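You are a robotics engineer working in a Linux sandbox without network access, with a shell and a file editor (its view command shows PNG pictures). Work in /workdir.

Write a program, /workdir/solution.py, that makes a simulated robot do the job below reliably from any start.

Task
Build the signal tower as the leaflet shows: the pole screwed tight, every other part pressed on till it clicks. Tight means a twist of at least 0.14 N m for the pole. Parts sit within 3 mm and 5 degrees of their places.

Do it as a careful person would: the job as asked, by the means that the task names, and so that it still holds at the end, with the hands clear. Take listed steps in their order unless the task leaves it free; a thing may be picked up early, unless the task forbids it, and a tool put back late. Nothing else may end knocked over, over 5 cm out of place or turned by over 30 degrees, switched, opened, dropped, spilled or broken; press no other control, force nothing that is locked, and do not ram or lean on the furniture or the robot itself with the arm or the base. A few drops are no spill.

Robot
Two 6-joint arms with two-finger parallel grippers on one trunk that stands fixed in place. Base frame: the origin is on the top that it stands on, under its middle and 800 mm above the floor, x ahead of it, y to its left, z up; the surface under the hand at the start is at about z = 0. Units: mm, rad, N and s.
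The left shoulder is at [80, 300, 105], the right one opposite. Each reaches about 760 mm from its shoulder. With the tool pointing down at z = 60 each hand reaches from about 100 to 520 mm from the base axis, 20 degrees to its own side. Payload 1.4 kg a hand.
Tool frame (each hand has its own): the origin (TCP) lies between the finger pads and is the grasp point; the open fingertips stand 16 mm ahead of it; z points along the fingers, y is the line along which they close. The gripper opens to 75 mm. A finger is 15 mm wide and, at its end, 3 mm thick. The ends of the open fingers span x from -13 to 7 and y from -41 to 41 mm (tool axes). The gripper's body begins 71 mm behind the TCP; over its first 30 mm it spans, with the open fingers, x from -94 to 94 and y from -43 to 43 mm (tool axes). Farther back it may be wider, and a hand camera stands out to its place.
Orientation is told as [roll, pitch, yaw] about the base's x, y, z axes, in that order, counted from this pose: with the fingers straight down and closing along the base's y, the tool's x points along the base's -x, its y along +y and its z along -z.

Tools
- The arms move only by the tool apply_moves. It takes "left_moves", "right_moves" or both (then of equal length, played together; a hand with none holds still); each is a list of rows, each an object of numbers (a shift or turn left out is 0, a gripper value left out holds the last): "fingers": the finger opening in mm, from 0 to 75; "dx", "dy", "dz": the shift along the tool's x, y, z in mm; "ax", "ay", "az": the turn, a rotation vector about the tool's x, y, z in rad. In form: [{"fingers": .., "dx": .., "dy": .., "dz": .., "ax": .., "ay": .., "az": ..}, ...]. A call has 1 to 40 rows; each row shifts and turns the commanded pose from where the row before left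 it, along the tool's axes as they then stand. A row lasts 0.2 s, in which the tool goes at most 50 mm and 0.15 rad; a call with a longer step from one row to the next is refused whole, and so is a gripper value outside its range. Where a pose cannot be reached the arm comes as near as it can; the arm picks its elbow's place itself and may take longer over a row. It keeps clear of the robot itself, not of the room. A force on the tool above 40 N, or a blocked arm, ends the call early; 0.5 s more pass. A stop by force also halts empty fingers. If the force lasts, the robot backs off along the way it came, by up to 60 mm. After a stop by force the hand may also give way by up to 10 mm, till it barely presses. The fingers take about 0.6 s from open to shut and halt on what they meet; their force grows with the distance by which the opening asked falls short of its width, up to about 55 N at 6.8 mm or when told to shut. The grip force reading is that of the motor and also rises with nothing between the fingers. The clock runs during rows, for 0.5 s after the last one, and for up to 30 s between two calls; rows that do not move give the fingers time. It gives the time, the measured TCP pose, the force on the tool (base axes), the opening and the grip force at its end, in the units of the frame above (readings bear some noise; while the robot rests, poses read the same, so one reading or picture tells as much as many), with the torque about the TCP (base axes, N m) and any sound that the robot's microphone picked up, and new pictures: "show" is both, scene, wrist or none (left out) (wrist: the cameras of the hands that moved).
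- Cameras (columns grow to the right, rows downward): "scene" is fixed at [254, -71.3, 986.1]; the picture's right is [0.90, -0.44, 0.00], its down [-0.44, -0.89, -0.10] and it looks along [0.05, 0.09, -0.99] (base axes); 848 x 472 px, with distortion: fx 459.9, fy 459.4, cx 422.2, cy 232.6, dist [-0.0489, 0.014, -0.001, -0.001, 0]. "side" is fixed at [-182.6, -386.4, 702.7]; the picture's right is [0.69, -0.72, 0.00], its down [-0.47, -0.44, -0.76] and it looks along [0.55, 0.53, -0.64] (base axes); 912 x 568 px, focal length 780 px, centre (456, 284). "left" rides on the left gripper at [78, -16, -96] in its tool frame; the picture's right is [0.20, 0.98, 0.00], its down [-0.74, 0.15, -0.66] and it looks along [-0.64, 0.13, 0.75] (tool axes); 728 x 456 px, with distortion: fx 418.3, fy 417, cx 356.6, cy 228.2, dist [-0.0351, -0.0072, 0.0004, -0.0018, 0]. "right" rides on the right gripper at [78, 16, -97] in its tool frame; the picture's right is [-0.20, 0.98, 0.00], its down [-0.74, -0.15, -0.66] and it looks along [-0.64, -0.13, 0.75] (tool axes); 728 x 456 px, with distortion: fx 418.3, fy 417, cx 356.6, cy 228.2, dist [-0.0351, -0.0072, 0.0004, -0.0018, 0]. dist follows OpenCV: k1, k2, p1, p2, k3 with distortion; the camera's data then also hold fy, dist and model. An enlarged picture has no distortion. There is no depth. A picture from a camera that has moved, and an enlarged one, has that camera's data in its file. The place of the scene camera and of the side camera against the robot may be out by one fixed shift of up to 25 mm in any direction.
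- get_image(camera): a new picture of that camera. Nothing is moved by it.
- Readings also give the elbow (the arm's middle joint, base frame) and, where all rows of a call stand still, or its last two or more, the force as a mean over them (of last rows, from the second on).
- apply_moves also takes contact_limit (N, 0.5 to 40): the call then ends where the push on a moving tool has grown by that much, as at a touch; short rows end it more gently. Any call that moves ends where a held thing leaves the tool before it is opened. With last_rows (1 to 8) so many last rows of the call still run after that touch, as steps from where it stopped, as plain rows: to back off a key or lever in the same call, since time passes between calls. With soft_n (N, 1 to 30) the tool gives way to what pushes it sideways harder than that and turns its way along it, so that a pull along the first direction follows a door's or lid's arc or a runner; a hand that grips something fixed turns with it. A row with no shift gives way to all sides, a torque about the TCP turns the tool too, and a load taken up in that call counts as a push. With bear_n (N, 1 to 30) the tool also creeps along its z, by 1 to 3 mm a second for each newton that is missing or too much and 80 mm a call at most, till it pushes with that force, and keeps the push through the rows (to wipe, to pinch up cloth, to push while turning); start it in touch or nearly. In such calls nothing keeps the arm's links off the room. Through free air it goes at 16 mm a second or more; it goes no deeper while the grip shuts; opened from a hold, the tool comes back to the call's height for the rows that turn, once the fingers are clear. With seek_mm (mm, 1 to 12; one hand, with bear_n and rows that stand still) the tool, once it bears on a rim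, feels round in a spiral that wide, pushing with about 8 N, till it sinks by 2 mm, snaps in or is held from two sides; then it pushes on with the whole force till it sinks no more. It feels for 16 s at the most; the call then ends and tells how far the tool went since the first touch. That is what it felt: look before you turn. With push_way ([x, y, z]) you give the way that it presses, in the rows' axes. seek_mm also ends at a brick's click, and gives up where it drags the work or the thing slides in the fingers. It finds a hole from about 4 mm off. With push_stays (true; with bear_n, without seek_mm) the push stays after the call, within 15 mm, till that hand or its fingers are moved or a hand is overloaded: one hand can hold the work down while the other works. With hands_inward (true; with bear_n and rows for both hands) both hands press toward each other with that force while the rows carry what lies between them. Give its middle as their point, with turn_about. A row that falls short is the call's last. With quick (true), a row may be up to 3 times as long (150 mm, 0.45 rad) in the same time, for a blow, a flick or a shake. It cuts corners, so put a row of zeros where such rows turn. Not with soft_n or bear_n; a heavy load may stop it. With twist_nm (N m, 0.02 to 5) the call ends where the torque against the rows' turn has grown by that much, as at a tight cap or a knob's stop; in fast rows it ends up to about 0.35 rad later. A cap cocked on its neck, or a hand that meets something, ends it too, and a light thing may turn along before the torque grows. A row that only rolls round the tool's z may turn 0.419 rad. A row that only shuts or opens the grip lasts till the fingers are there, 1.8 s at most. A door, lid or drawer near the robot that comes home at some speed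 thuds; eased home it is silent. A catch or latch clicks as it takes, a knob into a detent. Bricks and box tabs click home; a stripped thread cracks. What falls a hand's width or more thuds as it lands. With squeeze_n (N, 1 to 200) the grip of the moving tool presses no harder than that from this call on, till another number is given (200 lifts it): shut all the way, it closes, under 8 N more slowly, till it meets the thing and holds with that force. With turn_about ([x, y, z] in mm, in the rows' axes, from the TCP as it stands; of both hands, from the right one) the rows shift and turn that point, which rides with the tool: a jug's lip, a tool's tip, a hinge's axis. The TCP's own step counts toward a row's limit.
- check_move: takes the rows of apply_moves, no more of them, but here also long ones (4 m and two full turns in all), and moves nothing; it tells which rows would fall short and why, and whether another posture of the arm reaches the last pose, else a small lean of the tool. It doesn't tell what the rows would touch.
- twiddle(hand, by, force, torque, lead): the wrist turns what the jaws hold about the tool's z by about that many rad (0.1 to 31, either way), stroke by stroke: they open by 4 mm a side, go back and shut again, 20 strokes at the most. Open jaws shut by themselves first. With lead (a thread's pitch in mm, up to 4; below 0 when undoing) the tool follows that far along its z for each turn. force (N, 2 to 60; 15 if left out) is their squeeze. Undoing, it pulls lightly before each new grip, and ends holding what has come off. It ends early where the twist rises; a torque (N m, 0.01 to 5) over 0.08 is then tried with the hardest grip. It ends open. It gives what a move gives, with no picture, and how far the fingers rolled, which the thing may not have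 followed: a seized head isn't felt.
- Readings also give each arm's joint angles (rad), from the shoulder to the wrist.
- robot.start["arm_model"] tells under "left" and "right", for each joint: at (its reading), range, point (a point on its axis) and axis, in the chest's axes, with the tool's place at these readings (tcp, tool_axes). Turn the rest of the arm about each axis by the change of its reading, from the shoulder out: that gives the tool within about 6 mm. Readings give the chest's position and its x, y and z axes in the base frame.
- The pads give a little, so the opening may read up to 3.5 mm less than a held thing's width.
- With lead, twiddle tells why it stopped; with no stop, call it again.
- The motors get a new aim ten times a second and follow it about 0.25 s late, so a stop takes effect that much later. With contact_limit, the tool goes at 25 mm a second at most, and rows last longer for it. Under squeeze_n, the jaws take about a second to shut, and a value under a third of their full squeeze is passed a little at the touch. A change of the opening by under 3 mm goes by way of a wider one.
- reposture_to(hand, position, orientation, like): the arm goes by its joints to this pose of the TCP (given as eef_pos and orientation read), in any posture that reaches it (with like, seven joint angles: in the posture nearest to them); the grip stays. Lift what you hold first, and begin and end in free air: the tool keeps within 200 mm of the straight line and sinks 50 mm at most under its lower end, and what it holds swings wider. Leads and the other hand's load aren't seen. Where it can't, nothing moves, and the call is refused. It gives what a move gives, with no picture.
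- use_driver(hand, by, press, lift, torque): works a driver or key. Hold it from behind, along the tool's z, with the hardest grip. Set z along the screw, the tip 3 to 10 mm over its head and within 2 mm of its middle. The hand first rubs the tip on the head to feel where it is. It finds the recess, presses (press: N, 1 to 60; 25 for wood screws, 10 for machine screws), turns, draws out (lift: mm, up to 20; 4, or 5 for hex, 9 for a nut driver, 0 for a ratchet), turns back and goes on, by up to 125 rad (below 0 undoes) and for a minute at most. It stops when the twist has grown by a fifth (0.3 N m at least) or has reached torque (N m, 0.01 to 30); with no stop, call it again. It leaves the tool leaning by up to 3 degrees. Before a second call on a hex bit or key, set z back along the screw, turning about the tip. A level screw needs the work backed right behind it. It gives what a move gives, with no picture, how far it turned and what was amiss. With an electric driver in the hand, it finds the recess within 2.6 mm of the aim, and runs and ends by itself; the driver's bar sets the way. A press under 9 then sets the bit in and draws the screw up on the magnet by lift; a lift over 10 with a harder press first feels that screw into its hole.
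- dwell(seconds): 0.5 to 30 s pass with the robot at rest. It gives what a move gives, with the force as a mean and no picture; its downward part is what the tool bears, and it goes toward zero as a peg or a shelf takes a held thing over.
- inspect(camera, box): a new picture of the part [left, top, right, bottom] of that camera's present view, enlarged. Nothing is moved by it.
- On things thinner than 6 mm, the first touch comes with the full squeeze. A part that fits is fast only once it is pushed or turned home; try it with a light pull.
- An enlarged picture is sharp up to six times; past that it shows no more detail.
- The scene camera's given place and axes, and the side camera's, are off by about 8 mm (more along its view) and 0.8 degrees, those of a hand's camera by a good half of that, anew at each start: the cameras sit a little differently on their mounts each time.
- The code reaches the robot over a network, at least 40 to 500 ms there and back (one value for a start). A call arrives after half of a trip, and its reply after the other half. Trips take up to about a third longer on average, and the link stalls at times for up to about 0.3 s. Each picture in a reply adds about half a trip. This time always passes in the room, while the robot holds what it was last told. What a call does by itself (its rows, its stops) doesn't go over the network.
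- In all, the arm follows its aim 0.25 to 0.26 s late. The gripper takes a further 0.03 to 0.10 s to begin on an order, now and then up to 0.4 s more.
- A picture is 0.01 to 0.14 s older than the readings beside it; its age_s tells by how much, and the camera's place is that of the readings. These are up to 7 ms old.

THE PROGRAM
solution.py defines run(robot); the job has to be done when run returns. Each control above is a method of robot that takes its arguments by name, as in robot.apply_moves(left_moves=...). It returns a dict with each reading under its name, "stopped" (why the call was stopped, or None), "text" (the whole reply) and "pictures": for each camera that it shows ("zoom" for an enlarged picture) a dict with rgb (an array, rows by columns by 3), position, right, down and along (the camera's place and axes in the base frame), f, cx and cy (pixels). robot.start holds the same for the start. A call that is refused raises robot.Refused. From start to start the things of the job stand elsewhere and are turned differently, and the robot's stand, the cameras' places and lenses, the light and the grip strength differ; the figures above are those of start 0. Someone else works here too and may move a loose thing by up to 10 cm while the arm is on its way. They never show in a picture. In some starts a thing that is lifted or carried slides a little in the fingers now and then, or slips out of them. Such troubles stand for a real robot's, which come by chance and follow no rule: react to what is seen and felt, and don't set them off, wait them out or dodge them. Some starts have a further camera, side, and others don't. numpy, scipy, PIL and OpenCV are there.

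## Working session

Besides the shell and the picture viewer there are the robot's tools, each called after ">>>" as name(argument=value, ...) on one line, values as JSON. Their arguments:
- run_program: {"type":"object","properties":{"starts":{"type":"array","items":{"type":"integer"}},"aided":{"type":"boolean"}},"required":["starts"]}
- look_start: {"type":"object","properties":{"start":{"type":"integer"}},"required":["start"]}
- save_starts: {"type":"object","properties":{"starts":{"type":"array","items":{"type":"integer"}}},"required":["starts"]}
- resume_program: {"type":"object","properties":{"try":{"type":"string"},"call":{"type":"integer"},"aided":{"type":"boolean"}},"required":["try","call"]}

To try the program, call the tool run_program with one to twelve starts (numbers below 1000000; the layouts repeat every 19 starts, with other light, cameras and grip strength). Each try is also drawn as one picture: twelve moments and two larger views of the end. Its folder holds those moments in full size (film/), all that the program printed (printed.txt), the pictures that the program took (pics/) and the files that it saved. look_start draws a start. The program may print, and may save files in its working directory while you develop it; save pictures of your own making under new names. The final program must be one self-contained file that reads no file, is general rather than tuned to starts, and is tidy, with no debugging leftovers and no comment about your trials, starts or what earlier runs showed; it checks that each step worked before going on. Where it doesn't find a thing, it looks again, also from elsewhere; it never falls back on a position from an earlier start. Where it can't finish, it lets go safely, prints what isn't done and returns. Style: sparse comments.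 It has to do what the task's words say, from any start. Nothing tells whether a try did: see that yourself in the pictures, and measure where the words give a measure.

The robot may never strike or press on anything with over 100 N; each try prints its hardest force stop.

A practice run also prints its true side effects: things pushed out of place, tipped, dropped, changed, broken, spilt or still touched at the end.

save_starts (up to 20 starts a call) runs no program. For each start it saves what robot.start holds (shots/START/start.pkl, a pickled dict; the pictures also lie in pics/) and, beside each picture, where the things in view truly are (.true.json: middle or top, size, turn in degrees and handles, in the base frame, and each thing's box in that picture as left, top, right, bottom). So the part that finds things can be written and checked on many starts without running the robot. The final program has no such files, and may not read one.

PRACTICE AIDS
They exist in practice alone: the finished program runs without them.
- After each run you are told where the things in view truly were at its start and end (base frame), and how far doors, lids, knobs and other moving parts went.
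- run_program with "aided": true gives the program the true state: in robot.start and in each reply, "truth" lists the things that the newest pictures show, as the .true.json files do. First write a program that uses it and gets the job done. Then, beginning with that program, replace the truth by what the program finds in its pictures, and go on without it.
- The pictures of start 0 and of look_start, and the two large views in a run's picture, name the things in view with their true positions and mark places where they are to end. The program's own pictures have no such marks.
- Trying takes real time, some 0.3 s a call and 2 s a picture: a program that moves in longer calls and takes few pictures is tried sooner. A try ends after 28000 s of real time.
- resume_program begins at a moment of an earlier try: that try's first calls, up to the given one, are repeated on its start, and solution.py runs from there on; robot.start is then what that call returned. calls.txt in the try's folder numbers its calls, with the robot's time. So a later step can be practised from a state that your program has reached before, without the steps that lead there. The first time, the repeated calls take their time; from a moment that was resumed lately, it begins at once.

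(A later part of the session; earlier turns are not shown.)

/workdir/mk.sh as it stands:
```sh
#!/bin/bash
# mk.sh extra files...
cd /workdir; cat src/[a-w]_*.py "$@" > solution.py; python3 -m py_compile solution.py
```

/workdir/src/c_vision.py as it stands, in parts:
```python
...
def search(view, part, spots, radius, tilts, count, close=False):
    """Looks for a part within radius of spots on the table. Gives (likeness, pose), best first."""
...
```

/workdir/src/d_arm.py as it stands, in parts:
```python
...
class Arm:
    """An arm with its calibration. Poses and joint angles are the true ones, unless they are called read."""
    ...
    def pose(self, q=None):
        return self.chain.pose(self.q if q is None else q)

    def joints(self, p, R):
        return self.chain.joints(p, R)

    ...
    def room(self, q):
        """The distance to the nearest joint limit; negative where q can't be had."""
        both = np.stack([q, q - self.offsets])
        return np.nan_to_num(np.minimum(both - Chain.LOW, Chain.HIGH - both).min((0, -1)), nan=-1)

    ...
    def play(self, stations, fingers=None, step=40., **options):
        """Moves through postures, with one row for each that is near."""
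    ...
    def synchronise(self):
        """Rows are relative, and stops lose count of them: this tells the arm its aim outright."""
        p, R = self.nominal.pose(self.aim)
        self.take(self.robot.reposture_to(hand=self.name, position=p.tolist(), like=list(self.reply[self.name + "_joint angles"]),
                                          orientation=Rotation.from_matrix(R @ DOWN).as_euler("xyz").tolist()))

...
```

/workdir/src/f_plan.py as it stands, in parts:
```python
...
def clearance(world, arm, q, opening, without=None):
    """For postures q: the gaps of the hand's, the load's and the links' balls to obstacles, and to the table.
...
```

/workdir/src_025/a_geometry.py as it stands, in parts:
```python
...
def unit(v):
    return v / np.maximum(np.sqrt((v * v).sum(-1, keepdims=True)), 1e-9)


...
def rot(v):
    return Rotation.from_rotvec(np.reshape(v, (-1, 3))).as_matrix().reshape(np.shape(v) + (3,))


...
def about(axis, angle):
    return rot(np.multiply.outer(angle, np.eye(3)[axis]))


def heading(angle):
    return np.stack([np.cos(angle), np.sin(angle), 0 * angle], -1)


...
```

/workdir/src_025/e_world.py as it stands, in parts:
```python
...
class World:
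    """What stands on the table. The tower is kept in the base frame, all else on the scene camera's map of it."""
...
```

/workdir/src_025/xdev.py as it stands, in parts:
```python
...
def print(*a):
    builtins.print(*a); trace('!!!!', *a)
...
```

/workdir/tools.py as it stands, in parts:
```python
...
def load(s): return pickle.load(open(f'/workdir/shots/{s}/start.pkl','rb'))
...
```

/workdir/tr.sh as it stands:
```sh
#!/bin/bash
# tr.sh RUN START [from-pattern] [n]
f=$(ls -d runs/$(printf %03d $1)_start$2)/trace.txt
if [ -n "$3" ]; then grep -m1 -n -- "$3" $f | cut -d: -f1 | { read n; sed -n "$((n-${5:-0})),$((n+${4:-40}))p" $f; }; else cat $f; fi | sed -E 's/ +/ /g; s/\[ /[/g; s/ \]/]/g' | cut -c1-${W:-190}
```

```bash
cd /workdir && W=200 ./tr.sh 27 9 'fingers met' 2 11; echo ....; W=200 ./tr.sh 27 10 'fingers met' 2 11; echo ....; W=200 ./tr.sh 27 10 'red lamp: the fingers met' 2 11; echo ....;  W=260 ./tr.sh 27 5 'cover: a pose' 2 8
```

```text
 view 74 search yellow lens 5.9s [(0.88, 90), (0.88, 90), (0.88, 90), (0.7, 92), (0.62, 93)]
 view 74 refind yellow lens 3.0s [-0.5 -8.7 -18.9] turned 10.2 edges 0.44 like 0.39
 inspect yellow lens (array([193.2, -124.2, 30.1]), 90, array([0.7, -3.3, -2.4])) truth (array([186., -122., 25.]), 90)
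 plan yellow lens 1.1s right slant -70.0 [21.6 0. 12.9] q [87. -20. 154. 30. -32. 60.] pick [0.5] mount [1.3] None
 #413 781s l make_way<can_grasp [42.6 635.6 243.9] lag [-2 -17 18 -17 -2 -3] F [0.5, 0.5, 0.8] Mz 0.01 op 74.4 0.0 
 #416 790s r approach<fetch [161.1 -137.4 82.2] lag [4 11 11 -16 -5 4] F [0.2, -0.1, 0.7] Mz -0.01 op 64.0 0.0 
 view 75 refind yellow lens 0.7s [-2.5 7.3 -3.4] turned 0.9 edges 0.88 like 0.81
 #419 793s r pick<fetch [175.4 -125.7 49.9] lag [-6 12 4 -7 7 5] F [-0.9, 0.8, 0.3] Mz -0.02 op 64.0 0.0 
 #420 795s r pick<fetch [186.7 -120.6 34.6] lag [-19 24 19 -46 10 2] F [-8.4, -1.7, 10.2] Mz -0.17 op 64.0 0.0 
 #421 796s r pick<fetch [186.9 -120.7 34.5] lag [-18 23 19 -45 11 -6] F [-8.9, -2.1, 11.1] Mz -0.08 op 64.0 0.0 
 #422 797s r pick<fetch [186.9 -120.6 34.6] lag [-19 21 20 -46 13 0] F [-8.2, -2.5, 12.7] Mz -0.12 op 64.0 0.1 
!!!! putting on the yellow lens: the fingers met something
 #423 799s r recover<persist [188.6 -116.8 38.3] lag [-20 25 24 -33 25 -7] F [0.7, 1.0, 0.5] Mz 0.0 op 74.9 0.0 
 #425 801s r back_off<recover [158. -129.2 84.] lag [3 -3 -10 2 -7 -6] F [0.4, 1.6, -0.2] Mz 0.03 op 75.0 0.0 
....
 view 32 search pole 4.9s [(0.67, 90), (0.67, 90), (0.49, 59), (0.46, 75), (0.46, 40)]
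 view 32 refind pole 1.9s [1.8 5.7 4.3] turned 0.8 edges 0.67 like 0.67
 inspect pole (array([175.1, 204. , 20.1]), 89, array([1.7, 3. , -1.])) truth (array([176., 204., 12.]), 90)
 plan pole 3.6s left slant 50.0 [-21.4 0. 23.] q [-72. -21. 149. 59. 41. 77.] pick [0.7] mount [2.9] None
 #94 205s r make_way<can_grasp [70.6 -620.9 227.2] lag [-13 -6 1 -3 -3 12] F [0.8, -1.2, 1.1] Mz 0.02 op 75.1 0.0 
 #97 213s l approach<fetch [139.8 187.5 65.3] lag [6 8 0 -7 12 -9] F [0.5, 0.3, 0.3] Mz 0.01 op 39.8 0.0 
 view 33 refind pole 0.7s [-0.1 -0.7 -4.7] turned 0.6 edges 0.80 like 0.80
 #100 216s l pick<fetch [159.3 195.5 36.] lag [3 -2 1 0 13 -6] F [-1.6, -0.3, 0.6] Mz 0.01 op 39.8 0.0 
 #101 217s l pick<fetch [171.1 199.2 23.1] lag [22 12 24 -32 23 -8] F [-5.1, -2.2, 7.1] Mz -0.09 op 39.9 0.1 
 #102 219s l pick<fetch [171.3 199.2 22.9] lag [17 25 26 -30 26 2] F [-6.9, -0.6, 11.9] Mz -0.13 op 39.6 0.1 
 #103 220s l pick<fetch [171.3 199.2 22.9] lag [13 27 26 -30 29 13] F [-7.4, -1.2, 13.3] Mz -0.17 op 39.5 0.0 
!!!! putting on the pole: the fingers met something
 #104 221s l recover<persist [170.6 205.2 25.4] lag [13 26 30 -62 21 13] F [-7.9, 0.0, 15.0] Mz -0.18 op 54.5 0.0 
 #106 223s l back_off<recover [139.3 190.7 67.2] lag [-8 17 -17 8 -8 11] F [0.5, 1.9, -0.1] Mz -0.04 op 54.6 0.0 
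....
 view 81 refind red lamp 1.2s [-7. 5.4 7.9] turned 1.2 edges 0.89 like 0.84
 inspect red lamp (array([475.7, 203. , 29.6]), 0, array([-6.9, 5.2, 7.9])) truth (array([475., 201., 28.]), 0)
 plan red lamp 1.2s right slant -50.0 [18.4 0. 20.4] q [54. 60. 46. 27. -19. -17.] pick [0.] mount [0.8] None
 #479 876s l make_way<can_grasp [62.6 613.7 230.5] lag [-1 -11 22 -16 4 -3] F [-0.2, 0.8, 0.5] Mz 0.02 op 74.7 0.2 
 #482 886s r approach<fetch [436.6 178.7 85.6] lag [4 19 -3 -2 -6 -1] F [-0.8, -0.4, -0.2] Mz 0.01 op 31.8 0.1 
 view 82 refind red lamp 0.6s [3.9 -0.9 2.7] turned 0.6 edges 0.79 like 0.79
 #485 889s r pick<fetch [458. 188.8 63.8] lag [-5 28 -32 1 8 7] F [-1.0, -1.8, -0.1] Mz 0.0 op 31.8 0.0 
 #486 890s r pick<fetch [458.7 190.6 61.7] lag [-1 18 -21 15 2 1] F [-1.5, -1.6, -0.1] Mz -0.03 op 31.8 0.0 
 #487 892s r pick<fetch [475.8 200.3 46.6] lag [-5 18 -20 15 4 9] F [-3.2, -3.6, 1.1] Mz -0.01 op 31.8 0.0 
 #488 893s r pick<fetch [475.2 201.2 47.1] lag [-3 11 -4 2 0 6] F [-1.4, -1.0, -0.6] Mz 0.01 op 31.8 0.1 
 #489 894s r pick<fetch [475.3 198.9 38.] lag [-4 7 -12 9 6 3] F [1.6, 1.4, 1.0] Mz -0.03 op 31.8 0.0 
!!!! putting on the red lamp: the fingers met something
 #490 896s r recover<persist [475.1 198.5 39.4] lag [-5 5 -2 -4 7 3] F [-2.3, -3.1, -0.4] Mz 0.0 op 47.1 0.1 
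 #492 898s r back_off<recover [436.7 177.5 70.1] lag [4 -14 7 -9 -8 -5] F [1.8, 2.3, 0.7] Mz 0.02 op 47.1 0.0 
....
 view 99 refind top cover 1.8s [4.3 5.9 5.4] turned 4.4 edges 0.67 like 0.66
 #551 1088s r pick<fetch [211.7 273.4 61.8] lag [2 16 -7 5 -3 -6] F [0.2, -3.3, -0.5] Mz -0.02 op 63.9 0.0 
 #552 1089s r pick<fetch [213.4 272.9 54.9] lag [-3 10 3 -1 5 0] F [-0.4, 1.0, -0.1] Mz -0.04 op 63.9 0.0 
 #553 1091s r pick<fetch [210.1 284.9 38.4] lag [3 19 -20 9 -5 -2] F [-0.5, -4.0, -1.6] Mz -0.01 op 63.9 0.1 
 #554 1092s r pick<fetch [212.2 285.4 35.6] lag [-1 20 -34 16 -2 3] F [-0.2, 2.5, 1.3] Mz -0.04 op 63.9 0.0 
 #555 1094s r pick<fetch [211.9 285.4 34.8] lag [-1 18 -31 14 -2 3] F [-0.4, 0.8, 2.0] Mz 0.01 op 48.1 57.6 
 #556 1095s r pick<fetch [211.9 285.4 34.8] lag [-1 18 -31 14 -2 3] F [0.2, 0.9, 0.7] Mz 0.02 op 48.1 58.1 
 #556 1095s r pick<fetch [211.9 285.4 34.8] lag [-1 18 -31 14 -2 3] F [0.2, 0.9, 0.7] Mz 0.02 op 48.1 58.1 
!!!! putting on the top cover: a pose is out of reach
 #557 1097s r recover<persist [211.9 285.4 34.8] lag [-1 18 -31 14 -2 3] F [1.0, 0.7, -0.1] Mz 0.0 op 48.1 57.9 
 #559 1099s r back_off<recover [214.9 255.7 76.3] lag [-5 -17 8 4 5 5] F [1.2, 2.6, 0.8] Mz 0.0 op 48.1 58.1 
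```

```bash
cd /workdir && python see.py r27_10 31 32 33 -c 3 && cp v/see.png v/a.png; python see.py r27_9 74 75 -c 2 && cp v/see.png v/b.png; ls runs/027_start10/film | head -20
```

```text
00_0s.png
01_63s.png
02_112s.png
03_157s.png
04_230s.png
05_360s.png
06_507s.png
07_674s.png
08_760s.png
09_898s.png
10_1023s.png
11_1110s.png
```

View /workdir/v/a.png

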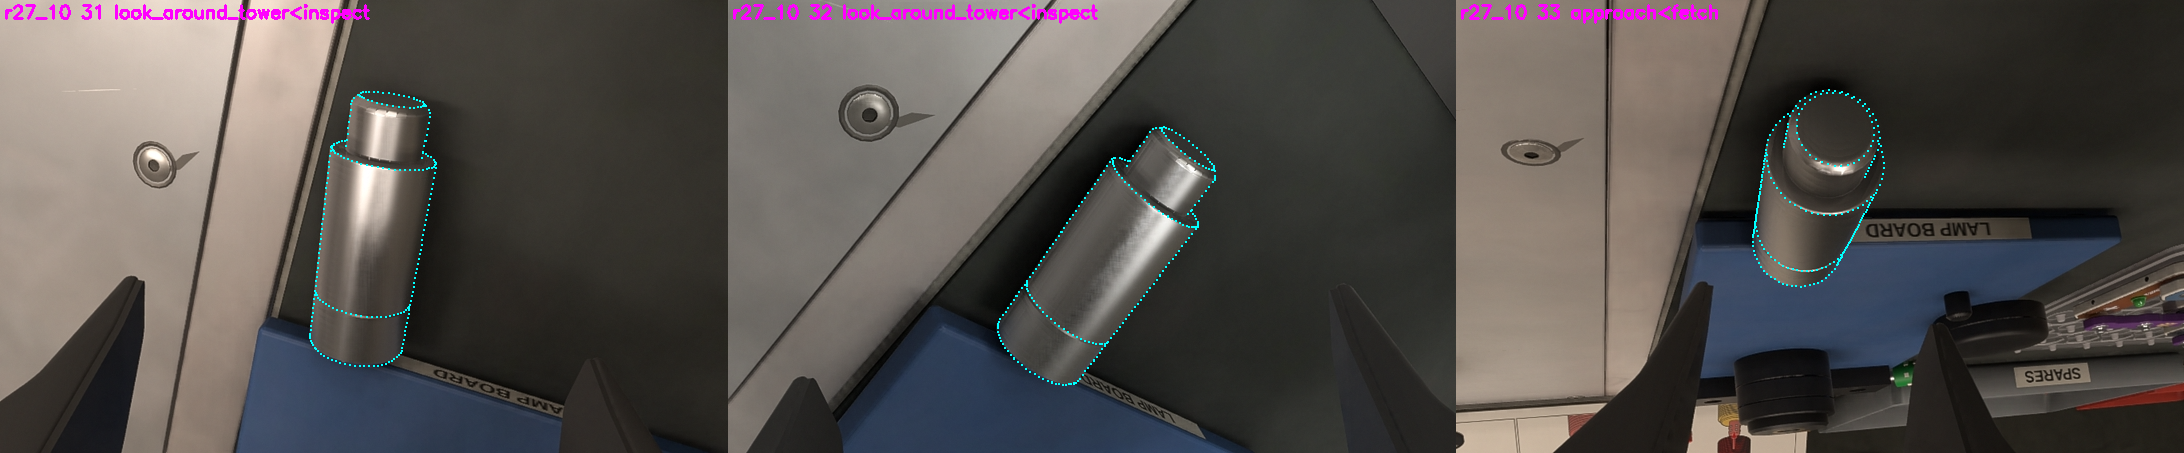

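View /workdir/start0/pics/000_side.png

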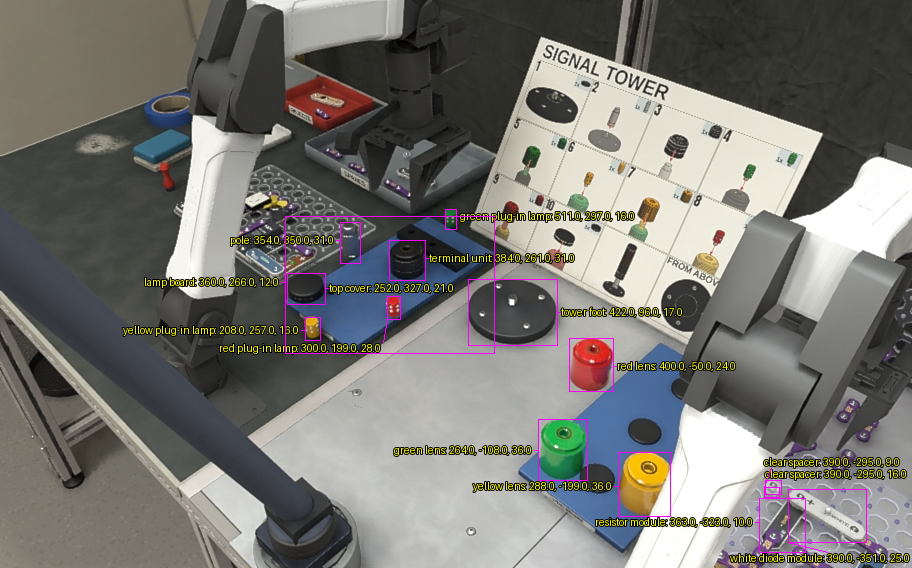

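View /workdir/v/b.png

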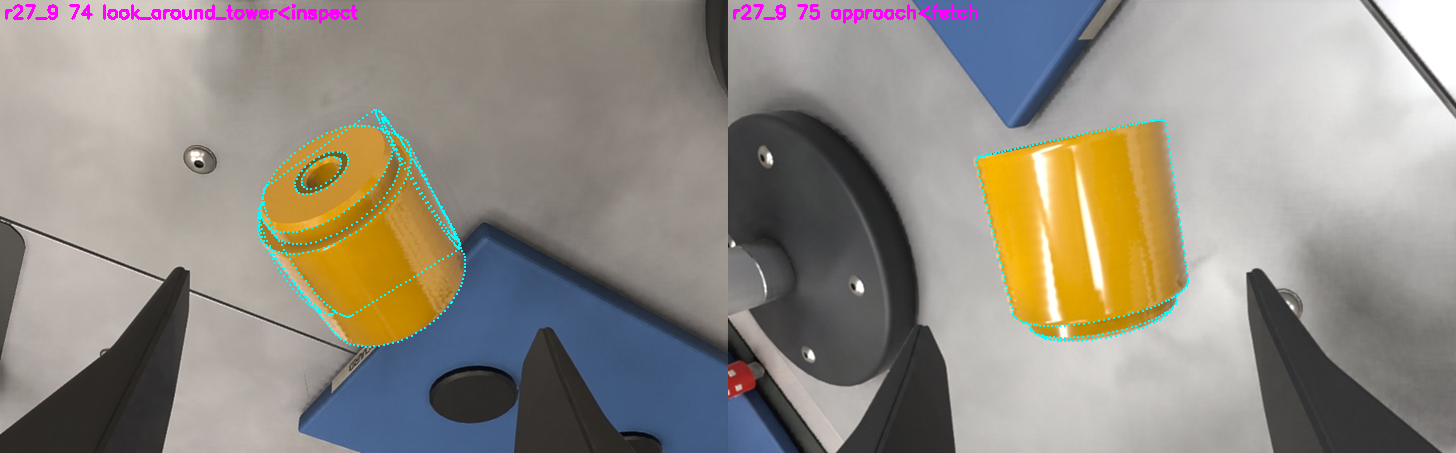

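```bash
cd /workdir && W=200 ./tr.sh 27 9 'fingers met' 26 0 | grep -v "^ *survey\|view 7[7-8] "; cat an_plan3.py; cat off.py
```

```text
!!!! putting on the yellow lens: the fingers met something
 #423 799s r recover<persist [188.6 -116.8 38.3] lag [-20 25 24 -33 25 -7] F [0.7, 1.0, 0.5] Mz 0.0 op 74.9 0.0 
 #425 801s r back_off<recover [158. -129.2 84.] lag [3 -3 -10 2 -7 -6] F [0.4, 1.6, -0.2] Mz 0.03 op 75.0 0.0 
 #426 809s r make_way<survey [62.8 -623.8 228.3] lag [-3 -6 6 -8 0 -6] F [-0.5, -0.3, 1.7] Mz 0.05 op 75.0 0.1 
 yellow lens 0.65 [193 -124] 85 | red lamp 0.69 [281 136] 5 | red lens 0.74 [461 -88] 10 | top cover 0.98 [273 255] 19 | foot 0.83 [277 17] 1
 #433 822s r inspect<locate [216.5 -141.9 100.6] lag [2 7 6 -4 6 -4] F [0.0, 0.2, 0.1] Mz -0.01 op 75.0 0.1 
 inspect yellow lens (array([188.3, -122. , 26.]), 89, array([-5.1, 1.8, -6.5])) truth (array([186., -122., 25.]), 90)
 plan yellow lens 1.0s right slant -90.0 [23. 0. 5.] q [66. -23. 146. 42. -1. 81.] pick [0.3] mount [2.6] None
 #437 840s r approach<fetch [181.9 -135.3 85.] lag [8 -4 8 -3 -10 0] F [0.4, 0.8, 0.7] Mz 0.01 op 64.1 0.1 
 #440 843s r pick<fetch [187.1 -126.6 54.3] lag [7 7 8 -9 -9 -4] F [-0.7, 0.4, 0.0] Mz 0.0 op 64.1 0.0 
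 #441 844s r pick<fetch [189.7 -120.7 30.5] lag [-10 6 10 -10 -3 13] F [-0.4, -0.6, 0.7] Mz 0.01 op 64.1 0.1 
 #442 846s r pick<fetch [191.2 -119.1 32.4] lag [-5 -10 -8 -2 1 9] F [0.6, 0.6, -1.2] Mz -0.02 op 64.1 0.1 
 #443 847s r pick<fetch [191.6 -118.8 33.1] lag [-3 -9 -7 -4 0 2] F [-0.9, 0.4, -0.3] Mz -0.02 op 48.2 52.9 
 #444 848s r pick<fetch [191.7 -118.7 33.2] lag [0 -9 -6 -4 -3 1] F [-1.1, -0.1, -0.7] Mz -0.01 op 48.2 53.4 
 #445 850s r pick<fetch [190.4 -120.3 61.7] lag [3 -9 -13 8 -6 -3] F [-0.1, -0.4, -0.2] Mz 0.03 op 48.2 52.7 
 view 79 refind yellow lens 0.4s [0.6 0. 0.2] turned 0.7 edges 0.83 like 0.83
 view 79 hold [0.6 -1.5 0.5] slant -90.3 -> -91.0 y 0.0 edges 0.83
 #447 858s r sight_tower<mount [280.1 41.2 221.4] lag [-9 10 5 -20 12 -6] F [0.1, 0.9, 0.3] Mz -0.02 op 48.2 53.0 
 view 80 refind yellow lens 0.9s [0.1 0. -0.3] turned 0.2 edges 0.55 like 0.45
 view 80 hold [0.1 0. -0.3] slant -91.0 -> -90.8 y 0.0 edges 0.55
 view 81 refind green lens 1.2s [7.2 -1.5 2.3] turned 0.2 edges 0.82 like 0.22
 #451 863s r mount<add [285.6 8.1 209.6] lag [-7 -11 10 -19 8 -10] F [0.6, 0.6, -0.5] Mz 0.0 op 48.2 52.5 
 target [286.2 8. 172.9] entry 6.0
from off import *
import re
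def calibrated(k):
    d=rundir(k); w,arms,V=offline(d); t=open(d+'/trace.txt').read(); t=t[t.index('calibrated'):]
    for a in arms: a.adjust(np.r_[np.radians(np.array(re.search(a.name+r' \[([^\]]*)\]',t).group(1).split(),float)),np.zeros(10)])
    foot=np.array(re.search(r'foot \[([^\]]*)\]',t).group(1).split(),float); w.register(w.leads[BASE][1].p,foot); w.foot=foot
    return w,arms,V
if __name__=='__main__':
  for k,names in [a.split(':') for a in sys.argv[1:]]:
    w,arms,V=calibrated(k); print(k,'foot',w.foot.round())
    for n in names.split(','):
        part=STACK[int(n)]; w.built=[BASE]+STACK[:int(n)]
        if part in w.leads:
            pose=w.leads[part][1]; half=part.shape.height/2
            if pose.tilt>70:
                ax=unit(pose.axis*[1,1,0]); m=pose.at(half); on=w.away(m[None])[0][1][0]<0; m[2]=part.shape.radius+12*on; pose=Pose(m-half*ax,ax)
            show_plan(w,arms,part,Pose(w.real(pose.p),pose.axis))
from see import *
def offline(d, n=0):
    s=int(d.split('start')[1])
    class Rb: start=load(s%19)
    arms=[Arm(Rb,'left'),Arm(Rb,'right')]; w=World(arms)
    V=views(d); v=getview(V[n]); w.update(v,STACK)
    return w,arms,V
def slant(h): return round(float(np.degrees(np.arctan2(h.axis[0], -h.axis[2]))), 1)
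def show_plan(w,arms,part,pose):
    try: arm,hold,q,st=plan_grasp(w,arms,part,pose,[])
    except Setback as e: print(part.name,e); return
    print(part.name, pose.at(part.shape.height/2).round(), round(pose.tilt), arm.name,'slant',slant(hold),hold.p,'q',np.degrees(q).round(),'pick',best_grasps(w,arm,part,pose,hold)[0],'mount',mounting_costs(w,arm,part,hold)[0],st and ('staging',st.p,st.axis))
    return arm,hold,q,st
```

```bash
cd /workdir && sed -n '99,104p;603,608p' runs/027_start16/calls.txt | cut -c1-200; cat > solution.py <<'EOF'
import numpy as np
from scipy.spatial.transform import Rotation
DOWN = np.diag([-1., 1, -1])
def run(robot):
    s = robot.start
    hand = 'left' if s['left_gripper_force'] > s['right_gripper_force'] else 'right'
    R = Rotation.from_euler('xyz', s[hand + '_orientation']).as_matrix() @ DOWN
    up = R[2]
    robot.get_image(camera=hand)
    for k in range(6):
        rows = [dict(dx=3 * up[0], dy=3 * up[1], dz=3 * up[2])] * 3
        r = robot.apply_moves(**{hand + '_moves': rows}, show='wrist')
        print(k, r[hand + '_eef_pos'], r[hand + '_opening'], r[hand + '_gripper_force'], r[hand + '_wrist_force'], r[hand + '_moment'], r['stopped'],
              [(t['name'], t['centre'], t['tilt']) for t in r.get('truth', []) if t['name'] in ('pole', 'yellow lens')])
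EOF
```

```text
99 204.4 s apply_moves
100 205.5 s apply_moves
101 207.1 s apply_moves
102 208.6 s apply_moves
103 210.7 s apply_moves
104 212.1 s apply_moves
603 1317.2 s apply_moves
604 1318.2 s apply_moves
605 1319.8 s apply_moves
606 1321.3 s apply_moves
607 1324.1 s apply_moves
608 1325.5 s apply_moves
```

>>> resume_program(try="027_start16", call=102, aided=true)

```text
start 16: the program ran to its end; ended at 215 s after 7 calls; force stops 0; side effects: tw pole is still touched; picture: runs/028_start16/film.png
truly, at the start (base frame, mm): tower foot middle [227.0, 39.0, 17.0], turned -151.0 degrees; pole middle [139.0, 283.0, 12.0], turned -91.0 degrees; terminal unit middle [274.0, 297.0, 31.0], turned 160.0 degrees; green plug-in lamp middle [391.0, 351.0, 16.0], turned -99.0 degrees; green lens middle [307.0, -93.0, 36.0], turned 101.0 degrees; yellow plug-in lamp middle [423.0, 291.0, 28.0], turned 36.0 degrees; yellow lens middle [146.0, -220.0, 25.0], turned 126.0 degrees; red plug-in lamp middle [353.0, 225.0, 28.0], turned 175.0 degrees; red lens middle [451.0, -24.0, 25.0], turned -176.0 degrees; top cover middle [210.0, 224.0, 21.0], turned -89.0 degrees; two-stud link middle [415.0, -290.0, 8.0], turned -34.0 degrees; clear spacer middle [340.0, -295.0, 16.0], turned -90.0 degrees; two-stud link middle [442.0, -271.0, 7.0], turned 10.0 degrees; two-stud link middle [433.0, -335.0, 8.0], turned 178.0 degrees; clear spacer middle [340.0, -295.0, 9.0], turned -90.0 degrees; white diode module middle [340.0, -351.0, 25.0], turned -90.0 degrees
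truly, at the end (base frame, mm): tower foot middle [227.0, 39.0, 17.0], turned -151.0 degrees; pole middle [138.0, 286.0, 56.0], turned -89.0 degrees; terminal unit middle [274.0, 297.0, 31.0], turned 160.0 degrees; green plug-in lamp middle [391.0, 351.0, 16.0], turned -99.0 degrees; green lens middle [307.0, -93.0, 36.0], turned 101.0 degrees; yellow plug-in lamp middle [423.0, 291.0, 28.0], turned 36.0 degrees; yellow lens middle [146.0, -220.0, 25.0], turned 126.0 degrees; red plug-in lamp middle [353.0, 225.0, 28.0], turned 175.0 degrees; red lens middle [451.0, -24.0, 25.0], turned -176.0 degrees; top cover middle [210.0, 224.0, 21.0], turned -89.0 degrees; green diode module middle [229.0, 394.0, 9.0], turned 180.0 degrees; reed switch module middle [201.0, 422.0, 16.0], turned -90.0 degrees; lamp board middle [311.0, 254.0, 12.0], turned -89.0 degrees; three-stud link middle [257.0, 422.0, 16.0], turned -90.0 degrees; battery block middle [229.0, 464.0, 16.0], turned -90.0 degrees; three-stud link middle [229.0, 506.0, 16.0], turned 0.0 degrees
truly, parts that move: speed knob turns from 0 (shut) to 180 (open) degrees: -0 at the start, -0 to -0 on the way, -0 at the end
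0 [141.1, 282.7, 30.7] 24.8 0.0 [-0.7, -0.4, -0.3] [-0.05, 0.01, -0.01] None [('pole', [137.0, 288.0, 13.0], 90), ('yellow lens', [146.0, -220.0, 25.0], 90)]
1 [141.8, 282.3, 38.8] 23.2 54.2 [0.6, -0.1, -1.4] [-0.02, 0.02, 0.0] None [('pole', [138.0, 287.0, 21.0], 90), ('yellow lens', [146.0, -220.0, 25.0], 90)]
2 [142.2, 281.7, 47.2] 23.2 53.7 [0.4, -0.3, -1.5] [0.02, -0.02, -0.06] None [('pole', [138.0, 287.0, 29.0], 90), ('yellow lens', [146.0, -220.0, 25.0], 90)]
3 [142.1, 281.6, 56.0] 23.2 53.8 [-0.2, -0.6, -1.7] [-0.04, 0.01, 0.01] None [('pole', [138.0, 287.0, 38.0], 90), ('yellow lens', [146.0, -220.0, 25.0], 90)]
4 [142.1, 281.7, 65.3] 23.2 54.0 [0.3, 0.0, -0.6] [-0.04, 0.02, -0.02] None [('pole', [138.0, 287.0, 47.0], 90), ('yellow lens', [146.0, -220.0, 25.0], 90)]
5 [142.9, 281.5, 74.3] 23.2 53.7 [-1.6, 0.5, -1.0] [-0.04, -0.03, 0.01] None [('pole', [138.0, 286.0, 56.0], 90), ('yellow lens', [146.0, -220.0, 25.0], 90)]
```

```bash
cd /workdir && cat exp_self3.py; echo ------; cat an_self5.py | head -60
```

```text
import pickle
def run(robot):
    log = []; rng = np.random.default_rng(1)
    arms = [Arm(robot, "left"), Arm(robot, "right")]
    arm, other = arms
    other.play([other.parked]); other.synchronise()
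    def check(aims, fingers):
        aims = np.r_[[arm.aim], aims]; p, R = arm.nominal.pose(aims)
        steps = np.c_[np.einsum("nij,ni->nj", R[:-1], np.diff(p, axis=0)), rotvec(R[:-1].transpose(0, 2, 1) @ R[1:])]
        rows = [dict(zip(("dx", "dy", "dz", "ax", "ay", "az"), row.tolist())) for row in steps]
        rows[0]["fingers"] = fingers
        try: text = robot.check_move(left_moves=rows)["text"]
        except robot.Refused as e: text = "REFUSED " + str(e)
        m = re.search(r"short: row (\d+)", text)
        return (int(m.group(1)) - 1 if m else None), text
    for fingers in (40., 64.):
        arm.play([np.radians([-20, -10, 115, 45, 0, 0])], fingers); arm.synchronise()
        n = 0
        while n < 190:
            trunk = n >= 130
            q = np.radians([rng.uniform(-75, -45) if trunk else rng.uniform(-40, 20), rng.uniform(-45, 15), rng.uniform(115, 150) if trunk else 168, rng.uniform(15, 86), rng.uniform(-55, 55), rng.uniform(-115, 115)])
            a = q.copy()
            if trunk: q[0] = np.radians(-125); a[0] = np.radians(-45)
            else: a[2] = np.radians(118)
            way = np.linspace(a, q, 28)
            way = way[:max(1, (arm.nominal.pose(way)[0][:, 2] > 0).sum())]
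            if len(way) < 14 or arm.nominal.pose(way[-1])[0][2] > 150: continue
            n += 1
            lead = np.linspace(arm.aim, a, 13)[1:-1]
            k, text = check(np.r_[lead, way], fingers)
            if k is not None and k > len(lead):
                k -= len(lead)
                fine = np.linspace(way[k - 1], way[k], 9)[1:]
                pre = np.r_[lead, way[:k:2], way[k - 1:k]]
                j, text = check(np.r_[pre, fine], fingers)
                j = None if j is None else j - len(pre)
                log.append((fingers, trunk, way[:k], fine[j] if j is not None and j >= 0 else way[k], text))
            elif k is None: log.append((fingers, trunk, way, None, text))
            else: log.append((fingers, trunk, way[:0], None, text))
        pickle.dump(log, open("self.pkl", "wb"))
------
exec(open('an_self3.py').read().split('def parts')[0])
m=~T&~((Y==1)&(p[:,2]<22))
def parts(v,fixed):
    Bf=np.array([np.vstack([np.c_[x, s*((v[9] if fixed else o)/2+r), z, r] for s in (1,-1)]+[HAND_BALLS]) for o in O])
    hand=p[:,None]+Bf[...,:3]@np.swapaxes(R,-1,-2)
    X=np.concatenate([hand,cr[:,None]],1); rad=np.c_[Bf[...,3],np.tile(v[0],(len(Q),1))]
    rad[:,:42]+=v[1]; rad[:,42:47]+=v[2]; rad[:,47:50]+=v[3]
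    up=seg(X,sh,el)-v[4]-rad; up[:,50:]=99
    c=sh+v[10]*UP+v[11]*heading(Q[:,0])+v[12]*side
    return np.stack([up, seg(X,c-v[5]*side,c+v[5]*side)-v[6]-rad, cylinder(X,Pose(arm.nominal.base*[1,1,0],UP),v[7],v[8])-rad],1)
v0=np.array([45,0,0,0,32,12,41,44,70,60.,0,0,0])
for fixed in (0,1):
    def res(v):
        g=parts(v,fixed).min((1,2)); return np.r_[np.where(Y==1,g+2,np.minimum(g,0))[m], (v-v0)*.1]
    s=least_squares(res,v0,loss='soft_l1',f_scale=3); v=s.x; P=parts(v,fixed); g=P.min((1,2))
    print(fixed,round(s.cost),v.round(1)); print('hit gaps',np.percentile(g[m&(Y==1)],[0,5,25,50,75,95,100]).round(1),'free',np.percentile(g[m&(Y==0)],[0,2,5,25]).round(1))
    for o in (40,64): print(o,np.median(g[m&(Y==1)&(O==o)&(P.min(1).argmin(1)<42)]))
    for i in np.argsort(-g*(Y==1)*m)[:8]:
        a,b=np.unravel_index(P[i].argmin(),P[i].shape); print(O[i],np.degrees(Q[i]).round(),g[i].round(),a,b,'shoulder in tool',((sh[i]-p[i])@R[i]).round(),'tcp',p[i].round())
```

```bash
cd /workdir && cp -r src src_027 && cat > exp_self4.py <<'EOF'
import pickle
def run(robot):
    log = []; rng = np.random.default_rng(1)
    arms = [Arm(robot, "left"), Arm(robot, "right")]
    arm, other = arms
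    other.play([other.parked]); other.synchronise()
    def check(aims, fingers):
        arm.grip = fingers
        try: text = robot.check_move(**arm.rows(np.r_[[arm.aim], aims]))["text"]
        except robot.Refused as e: text = "REFUSED " + str(e)
        m = re.search(r"short: row (\d+)", text)
        return (int(m.group(1)) - 1 if m else None), text
    for centre, home, count in (((60, -300), [-55, 25, 70, 55, 0, 0], 220), ((0, 0), [-60, -10, 115, 45, 0, 0], 120), ((60, 300), [0, -10, 115, 45, 0, 0], 160)):
        arm.play([np.radians(home)], 64.); arm.synchronise()
        n = 0
        while n < count:
            a = rng.uniform(-1.6, 1.6); d = rng.uniform(45, 120)
            p = np.r_[centre, rng.uniform(12, 40)] + d * heading(np.array(a))
            R = rot(rng.uniform(0, .8) * heading(np.array(rng.uniform(0, 6.3)))) @ about(2, rng.uniform(-3.2, 3.2)) @ DOWN
            back = unit(-R[:, 2] + .7 * heading(np.array(a)))
            way = arm.joints(p + np.linspace(100, 0, 26)[:, None] * back, R)
            if arm.room(way).min() < .02: continue
            n += 1
            lead = np.linspace(arm.aim, way[0], 13)[1:-1]
            k, text = check(np.r_[lead, way], 64.)
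            log.append((centre, way, None if k is None else k - len(lead), text))
        pickle.dump((log, other.read), open("self.pkl", "wb"))
EOF
./mk.sh exp_self4.py && tail -3 solution.py
```

```text
            k, text = check(np.r_[lead, way], 64.)
            log.append((centre, way, None if k is None else k - len(lead), text))
        pickle.dump((log, other.read), open("self.pkl", "wb"))
```

>>> run_program(starts=[16], aided=true)

```text
start 16: the program ran to its end; ended at 80 s after 508 calls; force stops 0; side effects: none; picture: runs/029_start16/film.png
truly, at the start (base frame, mm): tower foot middle [227.0, 39.0, 17.0], turned -151.0 degrees; pole middle [139.0, 283.0, 12.0], turned -91.0 degrees; terminal unit middle [274.0, 297.0, 31.0], turned 160.0 degrees; green plug-in lamp middle [391.0, 351.0, 16.0], turned -99.0 degrees; green lens middle [307.0, -93.0, 36.0], turned 101.0 degrees; yellow plug-in lamp middle [423.0, 291.0, 28.0], turned 36.0 degrees; yellow lens middle [146.0, -220.0, 25.0], turned 126.0 degrees; red plug-in lamp middle [353.0, 225.0, 28.0], turned 175.0 degrees; red lens middle [451.0, -24.0, 25.0], turned -176.0 degrees; top cover middle [210.0, 224.0, 21.0], turned -89.0 degrees; two-stud link middle [415.0, -290.0, 8.0], turned -34.0 degrees; clear spacer middle [340.0, -295.0, 16.0], turned -90.0 degrees; two-stud link middle [442.0, -271.0, 7.0], turned 10.0 degrees; two-stud link middle [433.0, -335.0, 8.0], turned 178.0 degrees; clear spacer middle [340.0, -295.0, 9.0], turned -90.0 degrees; white diode module middle [340.0, -351.0, 25.0], turned -90.0 degrees
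truly, at the end (base frame, mm): tower foot middle [227.0, 39.0, 17.0], turned -151.0 degrees; pole middle [139.0, 283.0, 12.0], turned -91.0 degrees; terminal unit middle [274.0, 297.0, 31.0], turned 160.0 degrees; green plug-in lamp middle [391.0, 351.0, 16.0], turned -99.0 degrees; green lens middle [307.0, -93.0, 36.0], turned 101.0 degrees; yellow plug-in lamp middle [423.0, 291.0, 28.0], turned 36.0 degrees; yellow lens middle [146.0, -220.0, 25.0], turned 126.0 degrees; red plug-in lamp middle [353.0, 225.0, 28.0], turned 175.0 degrees; red lens middle [451.0, -24.0, 25.0], turned -176.0 degrees; top cover middle [210.0, 224.0, 21.0], turned -89.0 degrees; lamp board middle [311.0, 254.0, 12.0], turned -89.0 degrees; three-stud link middle [257.0, 422.0, 16.0], turned -90.0 degrees; green diode module middle [229.0, 394.0, 9.0], turned 180.0 degrees; three-stud link middle [475.0, 430.0, 9.0], turned -93.0 degrees; reed switch module middle [201.0, 422.0, 16.0], turned -90.0 degrees; resistor module middle [520.0, 435.0, 10.0], turned -84.0 degrees
```

```bash
cd /workdir && export OMP_NUM_THREADS=1 OPENBLAS_NUM_THREADS=1 && cat > an_self6.py <<'EOF'
from off import *
import re, collections
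log, oread = pickle.load(open('runs/029_start16/self.pkl','rb'))
class Rb: start=load(16)
arms=[Arm(Rb,'left'),Arm(Rb,'right')]; w=World(arms); arm=arms[0]
w.leaflet=(np.array([2000.,0,0]),0.)
print(collections.Counter((c, None if k is None else k>0, re.sub(r'\d+','N',(re.search(r'\(row \d+: ([^)]*)\)',t) or re.search('(.{0,60})',t)).group(1))) for c,way,k,t in log))
for centre in ((60,-300),(0,0),(60,300)):
    hit=[];free=[]
    for c,way,k,t in log:
        if c!=centre: continue
        g=clearance(w,arm,way,64.)[0]
        if k is None: free.append(g.min())
        elif k>0: hit.append((g[k].min(), g[k].argmin(), *arm.pose(way[k])[0], np.hypot(*(arm.pose(way[k])[0][:2]-c)))); free.append(g[k-1].min())
    hit=np.array(hit); print(centre,len(hit),len(free)); 
    if len(hit): print(' hit', np.percentile(hit[:,0],[0,5,25,50,75,95,100]).round(), 'free', np.percentile(free,[0,5,25,50]).round()); print(hit[np.argsort(-hit[:,0])[:14]].round())
print([t for c,way,k,t in log if k][:3])
EOF
python an_self6.py
```

```text
Counter({((60, 300), True, "the arm would meet the robot's body; short by N.N mm and N.N rad; no clear posture reaches the last pose from here"): 103, ((60, -300), True, "the arm would meet the robot's body; short by N.N mm and N.N rad; no clear posture reaches the last pose from here"): 96, ((0, 0), True, "the arm would meet the robot's body; short by N.N mm and N.N rad; no clear posture reaches the last pose from here"): 43, ((60, -300), True, 'the arm would meet the other arm; short by N.N mm and N.N rad; no clear posture reaches the last pose from here'): 31, ((60, -300), False, 'the arm would meet the other arm; short by N.N mm and N.N rad; no clear posture reaches the last pose from here'): 26, ((0, 0), None, 'every row is in reach'): 26, ((60, 300),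 False, "the arm would meet the robot's body; short by N.N mm and N.N rad; no clear posture reaches the last pose from here"): 18, ((0, 0), False, "the arm would meet the robot's body; short by N.N mm and N.N rad; no clear posture reaches the last pose from here"): 17, ((60, -300), True, 'the arm would meet the other arm; short by N.N mm and N.N rad; no clear posture reaches the last pose from here; it does with the tool turned by [-N.N, N.N, -N.N] rad about the base axes'): 16, ((60, -300), None, 'every row is in reach'): 16, ((60, -300), True, "the arm would meet the robot's body; short by N.N mm and N.N rad; no clear posture reaches the last pose from here; it does with the tool turned by [-N.N, N.N, -N.N] rad about the base axes"): 14, ((60, 300), True, "the arm would meet the robot's body; short by N.N mm and N.N rad; no clear posture reaches the last pose from here; it does with the tool turned by [-N.N, N.N, N.N] rad about the base axes"): 13, ((60, -300), False, "the arm would meet the robot's body; short by N.N mm and N.N rad; no clear posture reaches the last pose from here"): 12, ((0, 0), True, "the arm would meet the robot's body; short by N.N mm and N.N rad; no clear posture reaches the last pose from here; it does with the tool turned by [-N.N, N.N, -N.N] rad about the base axes"): 12, ((60, 300), None, 'every row is in reach'): 8, ((60, 300), True, "the arm would meet the robot's body; short by N.N mm and N.N rad; no clear posture reaches the last pose from here; it does with the tool turned by [N.N, N.N, N.N] rad about the base axes"): 7, ((0, 0), True, "the arm would meet the robot's body; short by N.N mm and N.N rad; no clear posture reaches the last pose from here; it does with the tool turned by [-N.N, N.N, N.N] rad about the base axes"): 6, ((60, 300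), True, "the arm would meet the robot's body; short by N.N mm and N.N rad; no clear posture reaches the last pose from here; it does with the tool turned by [-N.N, N.N, -N.N] rad about the base axes"): 4, ((60, 300), True, "the arm would meet the robot's body; short by N.N mm and N.N rad; no clear posture reaches the last pose from here; it does with the tool turned by [N.N, N.N, -N.N] rad about the base axes"): 4, ((60, -300), True, "the arm would meet the robot's body; short by N.N mm and N.N rad; no clear posture reaches the last pose from here; it does with the tool turned by [-N.N, N.N, N.N] rad about the base axes"): 3, ((60, -300), False, 'the arm would meet the other arm; short by N.N mm and N.N rad; no clear posture reaches the last pose from here; it does with the tool turned by [-N.N, N.N, -N.N] rad about the base axes'): 3, ((0, 0), False, "the arm would meet the robot's body; short by N.N mm and N.N rad; no clear posture reaches the last pose from here; it does with the tool turned by [N.N, N.N, N.N] rad about the base axes"): 3, ((0, 0), True, "the arm would meet the robot's body; short by N.N mm and N.N rad; no clear posture reaches the last pose from here; it does with the tool turned by [N.N, N.N, -N.N] rad about the base axes"): 3, ((0, 0), False, "the arm would meet the robot's body; short by N.N mm and N.N rad; another posture of the arm reaches the last pose"): 2, ((0, 0), True, "the arm would meet the robot's body; short by N.N mm and N.N rad; no clear posture reaches the last pose from here; it does with the tool turned by [N.N, N.N, N.N] rad about the base axes"): 2, ((60, 300), True, "the arm would meet the robot's body; short by N.N mm and N.N rad; no clear posture reaches the last pose from here; it does with the tool turned by [-N.N, -N.N, N.N]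 rad about the base axes"): 2, ((60, -300), True, 'the arm would meet the other arm; short by N.N mm and N.N rad; no clear posture reaches the last pose from here; it does with the tool turned by [-N.N, -N.N, N.N] rad about the base axes'): 1, ((60, -300), True, "the arm would meet the robot's body; short by N.N mm and N.N rad; no clear posture reaches the last pose from here; it does with the tool turned by [-N.N, -N.N, N.N] rad about the base axes"): 1, ((60, -300), True, 'the arm would meet the other arm; short by N.N mm and N.N rad; no clear posture reaches the last pose from here; it does with the tool turned by [-N.N, N.N, N.N] rad about the base axes'): 1, ((0, 0), True, "the arm would meet the robot's body; short by N.N mm and N.N rad; no clear posture reaches the last pose from here; it does with the tool turned by [-N.N, -N.N, N.N] rad about the base axes"): 1, ((0, 0), False, 'the arm would meet the other arm; short by N.N mm and N.N rad; no clear posture reaches the last pose from here; it does with the tool turned by [N.N, -N.N, N.N] rad about the base axes'): 1, ((0, 0), False, "the arm would meet the robot's body; short by N.N mm and N.N rad; no clear posture reaches the last pose from here; it does with the tool turned by [N.N, N.N, -N.N] rad about the base axes"): 1, ((0, 0), True, "the arm would meet the robot's body; short by N.N mm and N.N rad; no clear posture reaches the last pose from here; it does with the tool turned by [N.N, -N.N, -N.N] rad about the base axes"): 1, ((0, 0), False, "the arm would meet the robot's body; short by N.N mm and N.N rad; no clear posture reaches the last pose from here; it does with the tool turned by [-N.N, N.N, -N.N] rad about the base axes"): 1, ((0, 0), False, 'the arm would meet the other arm; short by N.N mm and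 N.N rad; no clear posture reaches the last pose from here; it does with the tool turned by [N.N, N.N, -N.N] rad about the base axes'): 1, ((60, 300), True, "the arm would meet the robot's body; short by N.N mm and N.N rad; no clear posture reaches the last pose from here; it does with the tool turned by [-N.N, -N.N, -N.N] rad about the base axes"): 1})
(60, -300) 163 179
 hit [-100.  -80.  -53.  -29.   -5.   29.   44.] free [-103.  -80.  -49.  -26.]
[[  44.   56.  106. -168.   40.  140.]
 [  43.   56.   84. -156.   62.  146.]
 [  41.   56.  106. -175.   34.  134.]
 [  38.   21.  120. -196.   39.  120.]
 [  37.   52.  127. -185.   49.  133.]
 [  35.   21.  121. -201.   36.  116.]
 [  31.   21.  117. -205.   34.  111.]
 [  29.   49.  107. -193.   47.  116.]
 [  29.   21.   83. -192.   62.  111.]
 [  28.   41.  120. -200.   30.  117.]
 [  25.   21.  120. -212.   33.  107.]
 [  25.   54.   84. -170.   36.  132.]
 [  24.   21.  119. -212.   43.  106.]
 [  19.   23.  110. -215.   44.   99.]]
(0, 0) 68 94
 hit [-93. -86. -67. -51. -38. -15. -12.] free [-94. -83. -59. -43.]
[[-12.  21.  83. -24.  32.  86.]
 [-13.  21.  46.  58.  28.  74.]
 [-14.  21.  67.  53.  34.  85.]
 [-14.  23.  87. -21.  29.  89.]
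 [-18.  48.  11.  77.  34.  78.]
 [-20.  36.  65.  60.  50.  88.]
 [-20.  36.  56.  58.  52.  81.]
 [-22.  37.  84.  33.  38.  90.]
 [-25.  15.  37.  82.  47.  90.]
 [-26.  15.  18.  86.  28.  88.]
 [-28.  36.   9.  89.  25.  89.]
 [-32.  36.  83.  12.  62.  84.]
 [-33.  41.  42. 112.  20. 120.]
 [-36.  38.   7.  63.  39.  63.]]
(60, 300) 134 142
 hit [-38. -20. -15.  -9.   0.  27.  41.] free [-40. -15.  -9.  -3.]
[[ 41.  21. 125. 210.  63. 111.]
 [ 40.   0.  82. 416.  66. 118.]
 [ 37.  56.  99. 431.  72. 136.]
 [ 37.  21. 139. 220.  41. 113.]
 [ 34.  49.  60. 433.  43. 133.]
 [ 32.   0.  54. 413.  58. 113.]
 [ 32.  56.  73. 427.  69. 128.]
 [ 25.  15. 138. 401.  36. 128.]
 [ 23.  11.  76. 407.  50. 108.]
 [ 23.  49.  97. 419.  47. 125.]
 [ 16.  16. 148. 383.  43. 121.]
 [ 16.  36. 132. 213.  55. 113.]
 [ 13.  49. 126. 238.  74.  91.]
 [ 12.  51.  56. 155.  59. 145.]]
['left hand would fall short: row 11, 12, 14, 15, 16, 17, 18, 19, 20, 21, 22, 23, 24, 25, 26, 27, 28, 29, 30, 31, 32, 33, 34, 35, 36, 37 (row 11: the arm would meet the other arm; short by 6.0 mm and 0.035 rad; no clear posture reaches the last pose from here)', "left hand would fall short: row 11, 12, 13, 14, 15, 16, 17, 18, 19, 20, 21, 22, 23, 24, 25, 26, 27, 28, 29, 30, 31, 32, 33, 34, 35, 36, 37 (row 11: the arm would meet the robot's body; short by 20.0 mm and 0.157 rad; no clear posture reaches the last pose from here)", 'left hand would fall short: row 25, 26, 27, 28, 29, 30, 31, 32, 33, 34, 35, 36, 37 (row 25: the arm would meet the other arm; short by 4.0 mm and 0.0 rad; no clear posture reaches the last pose from here; it does with the tool turned by [-0.401, 0.262, -0.227] rad about the base axes)']
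```

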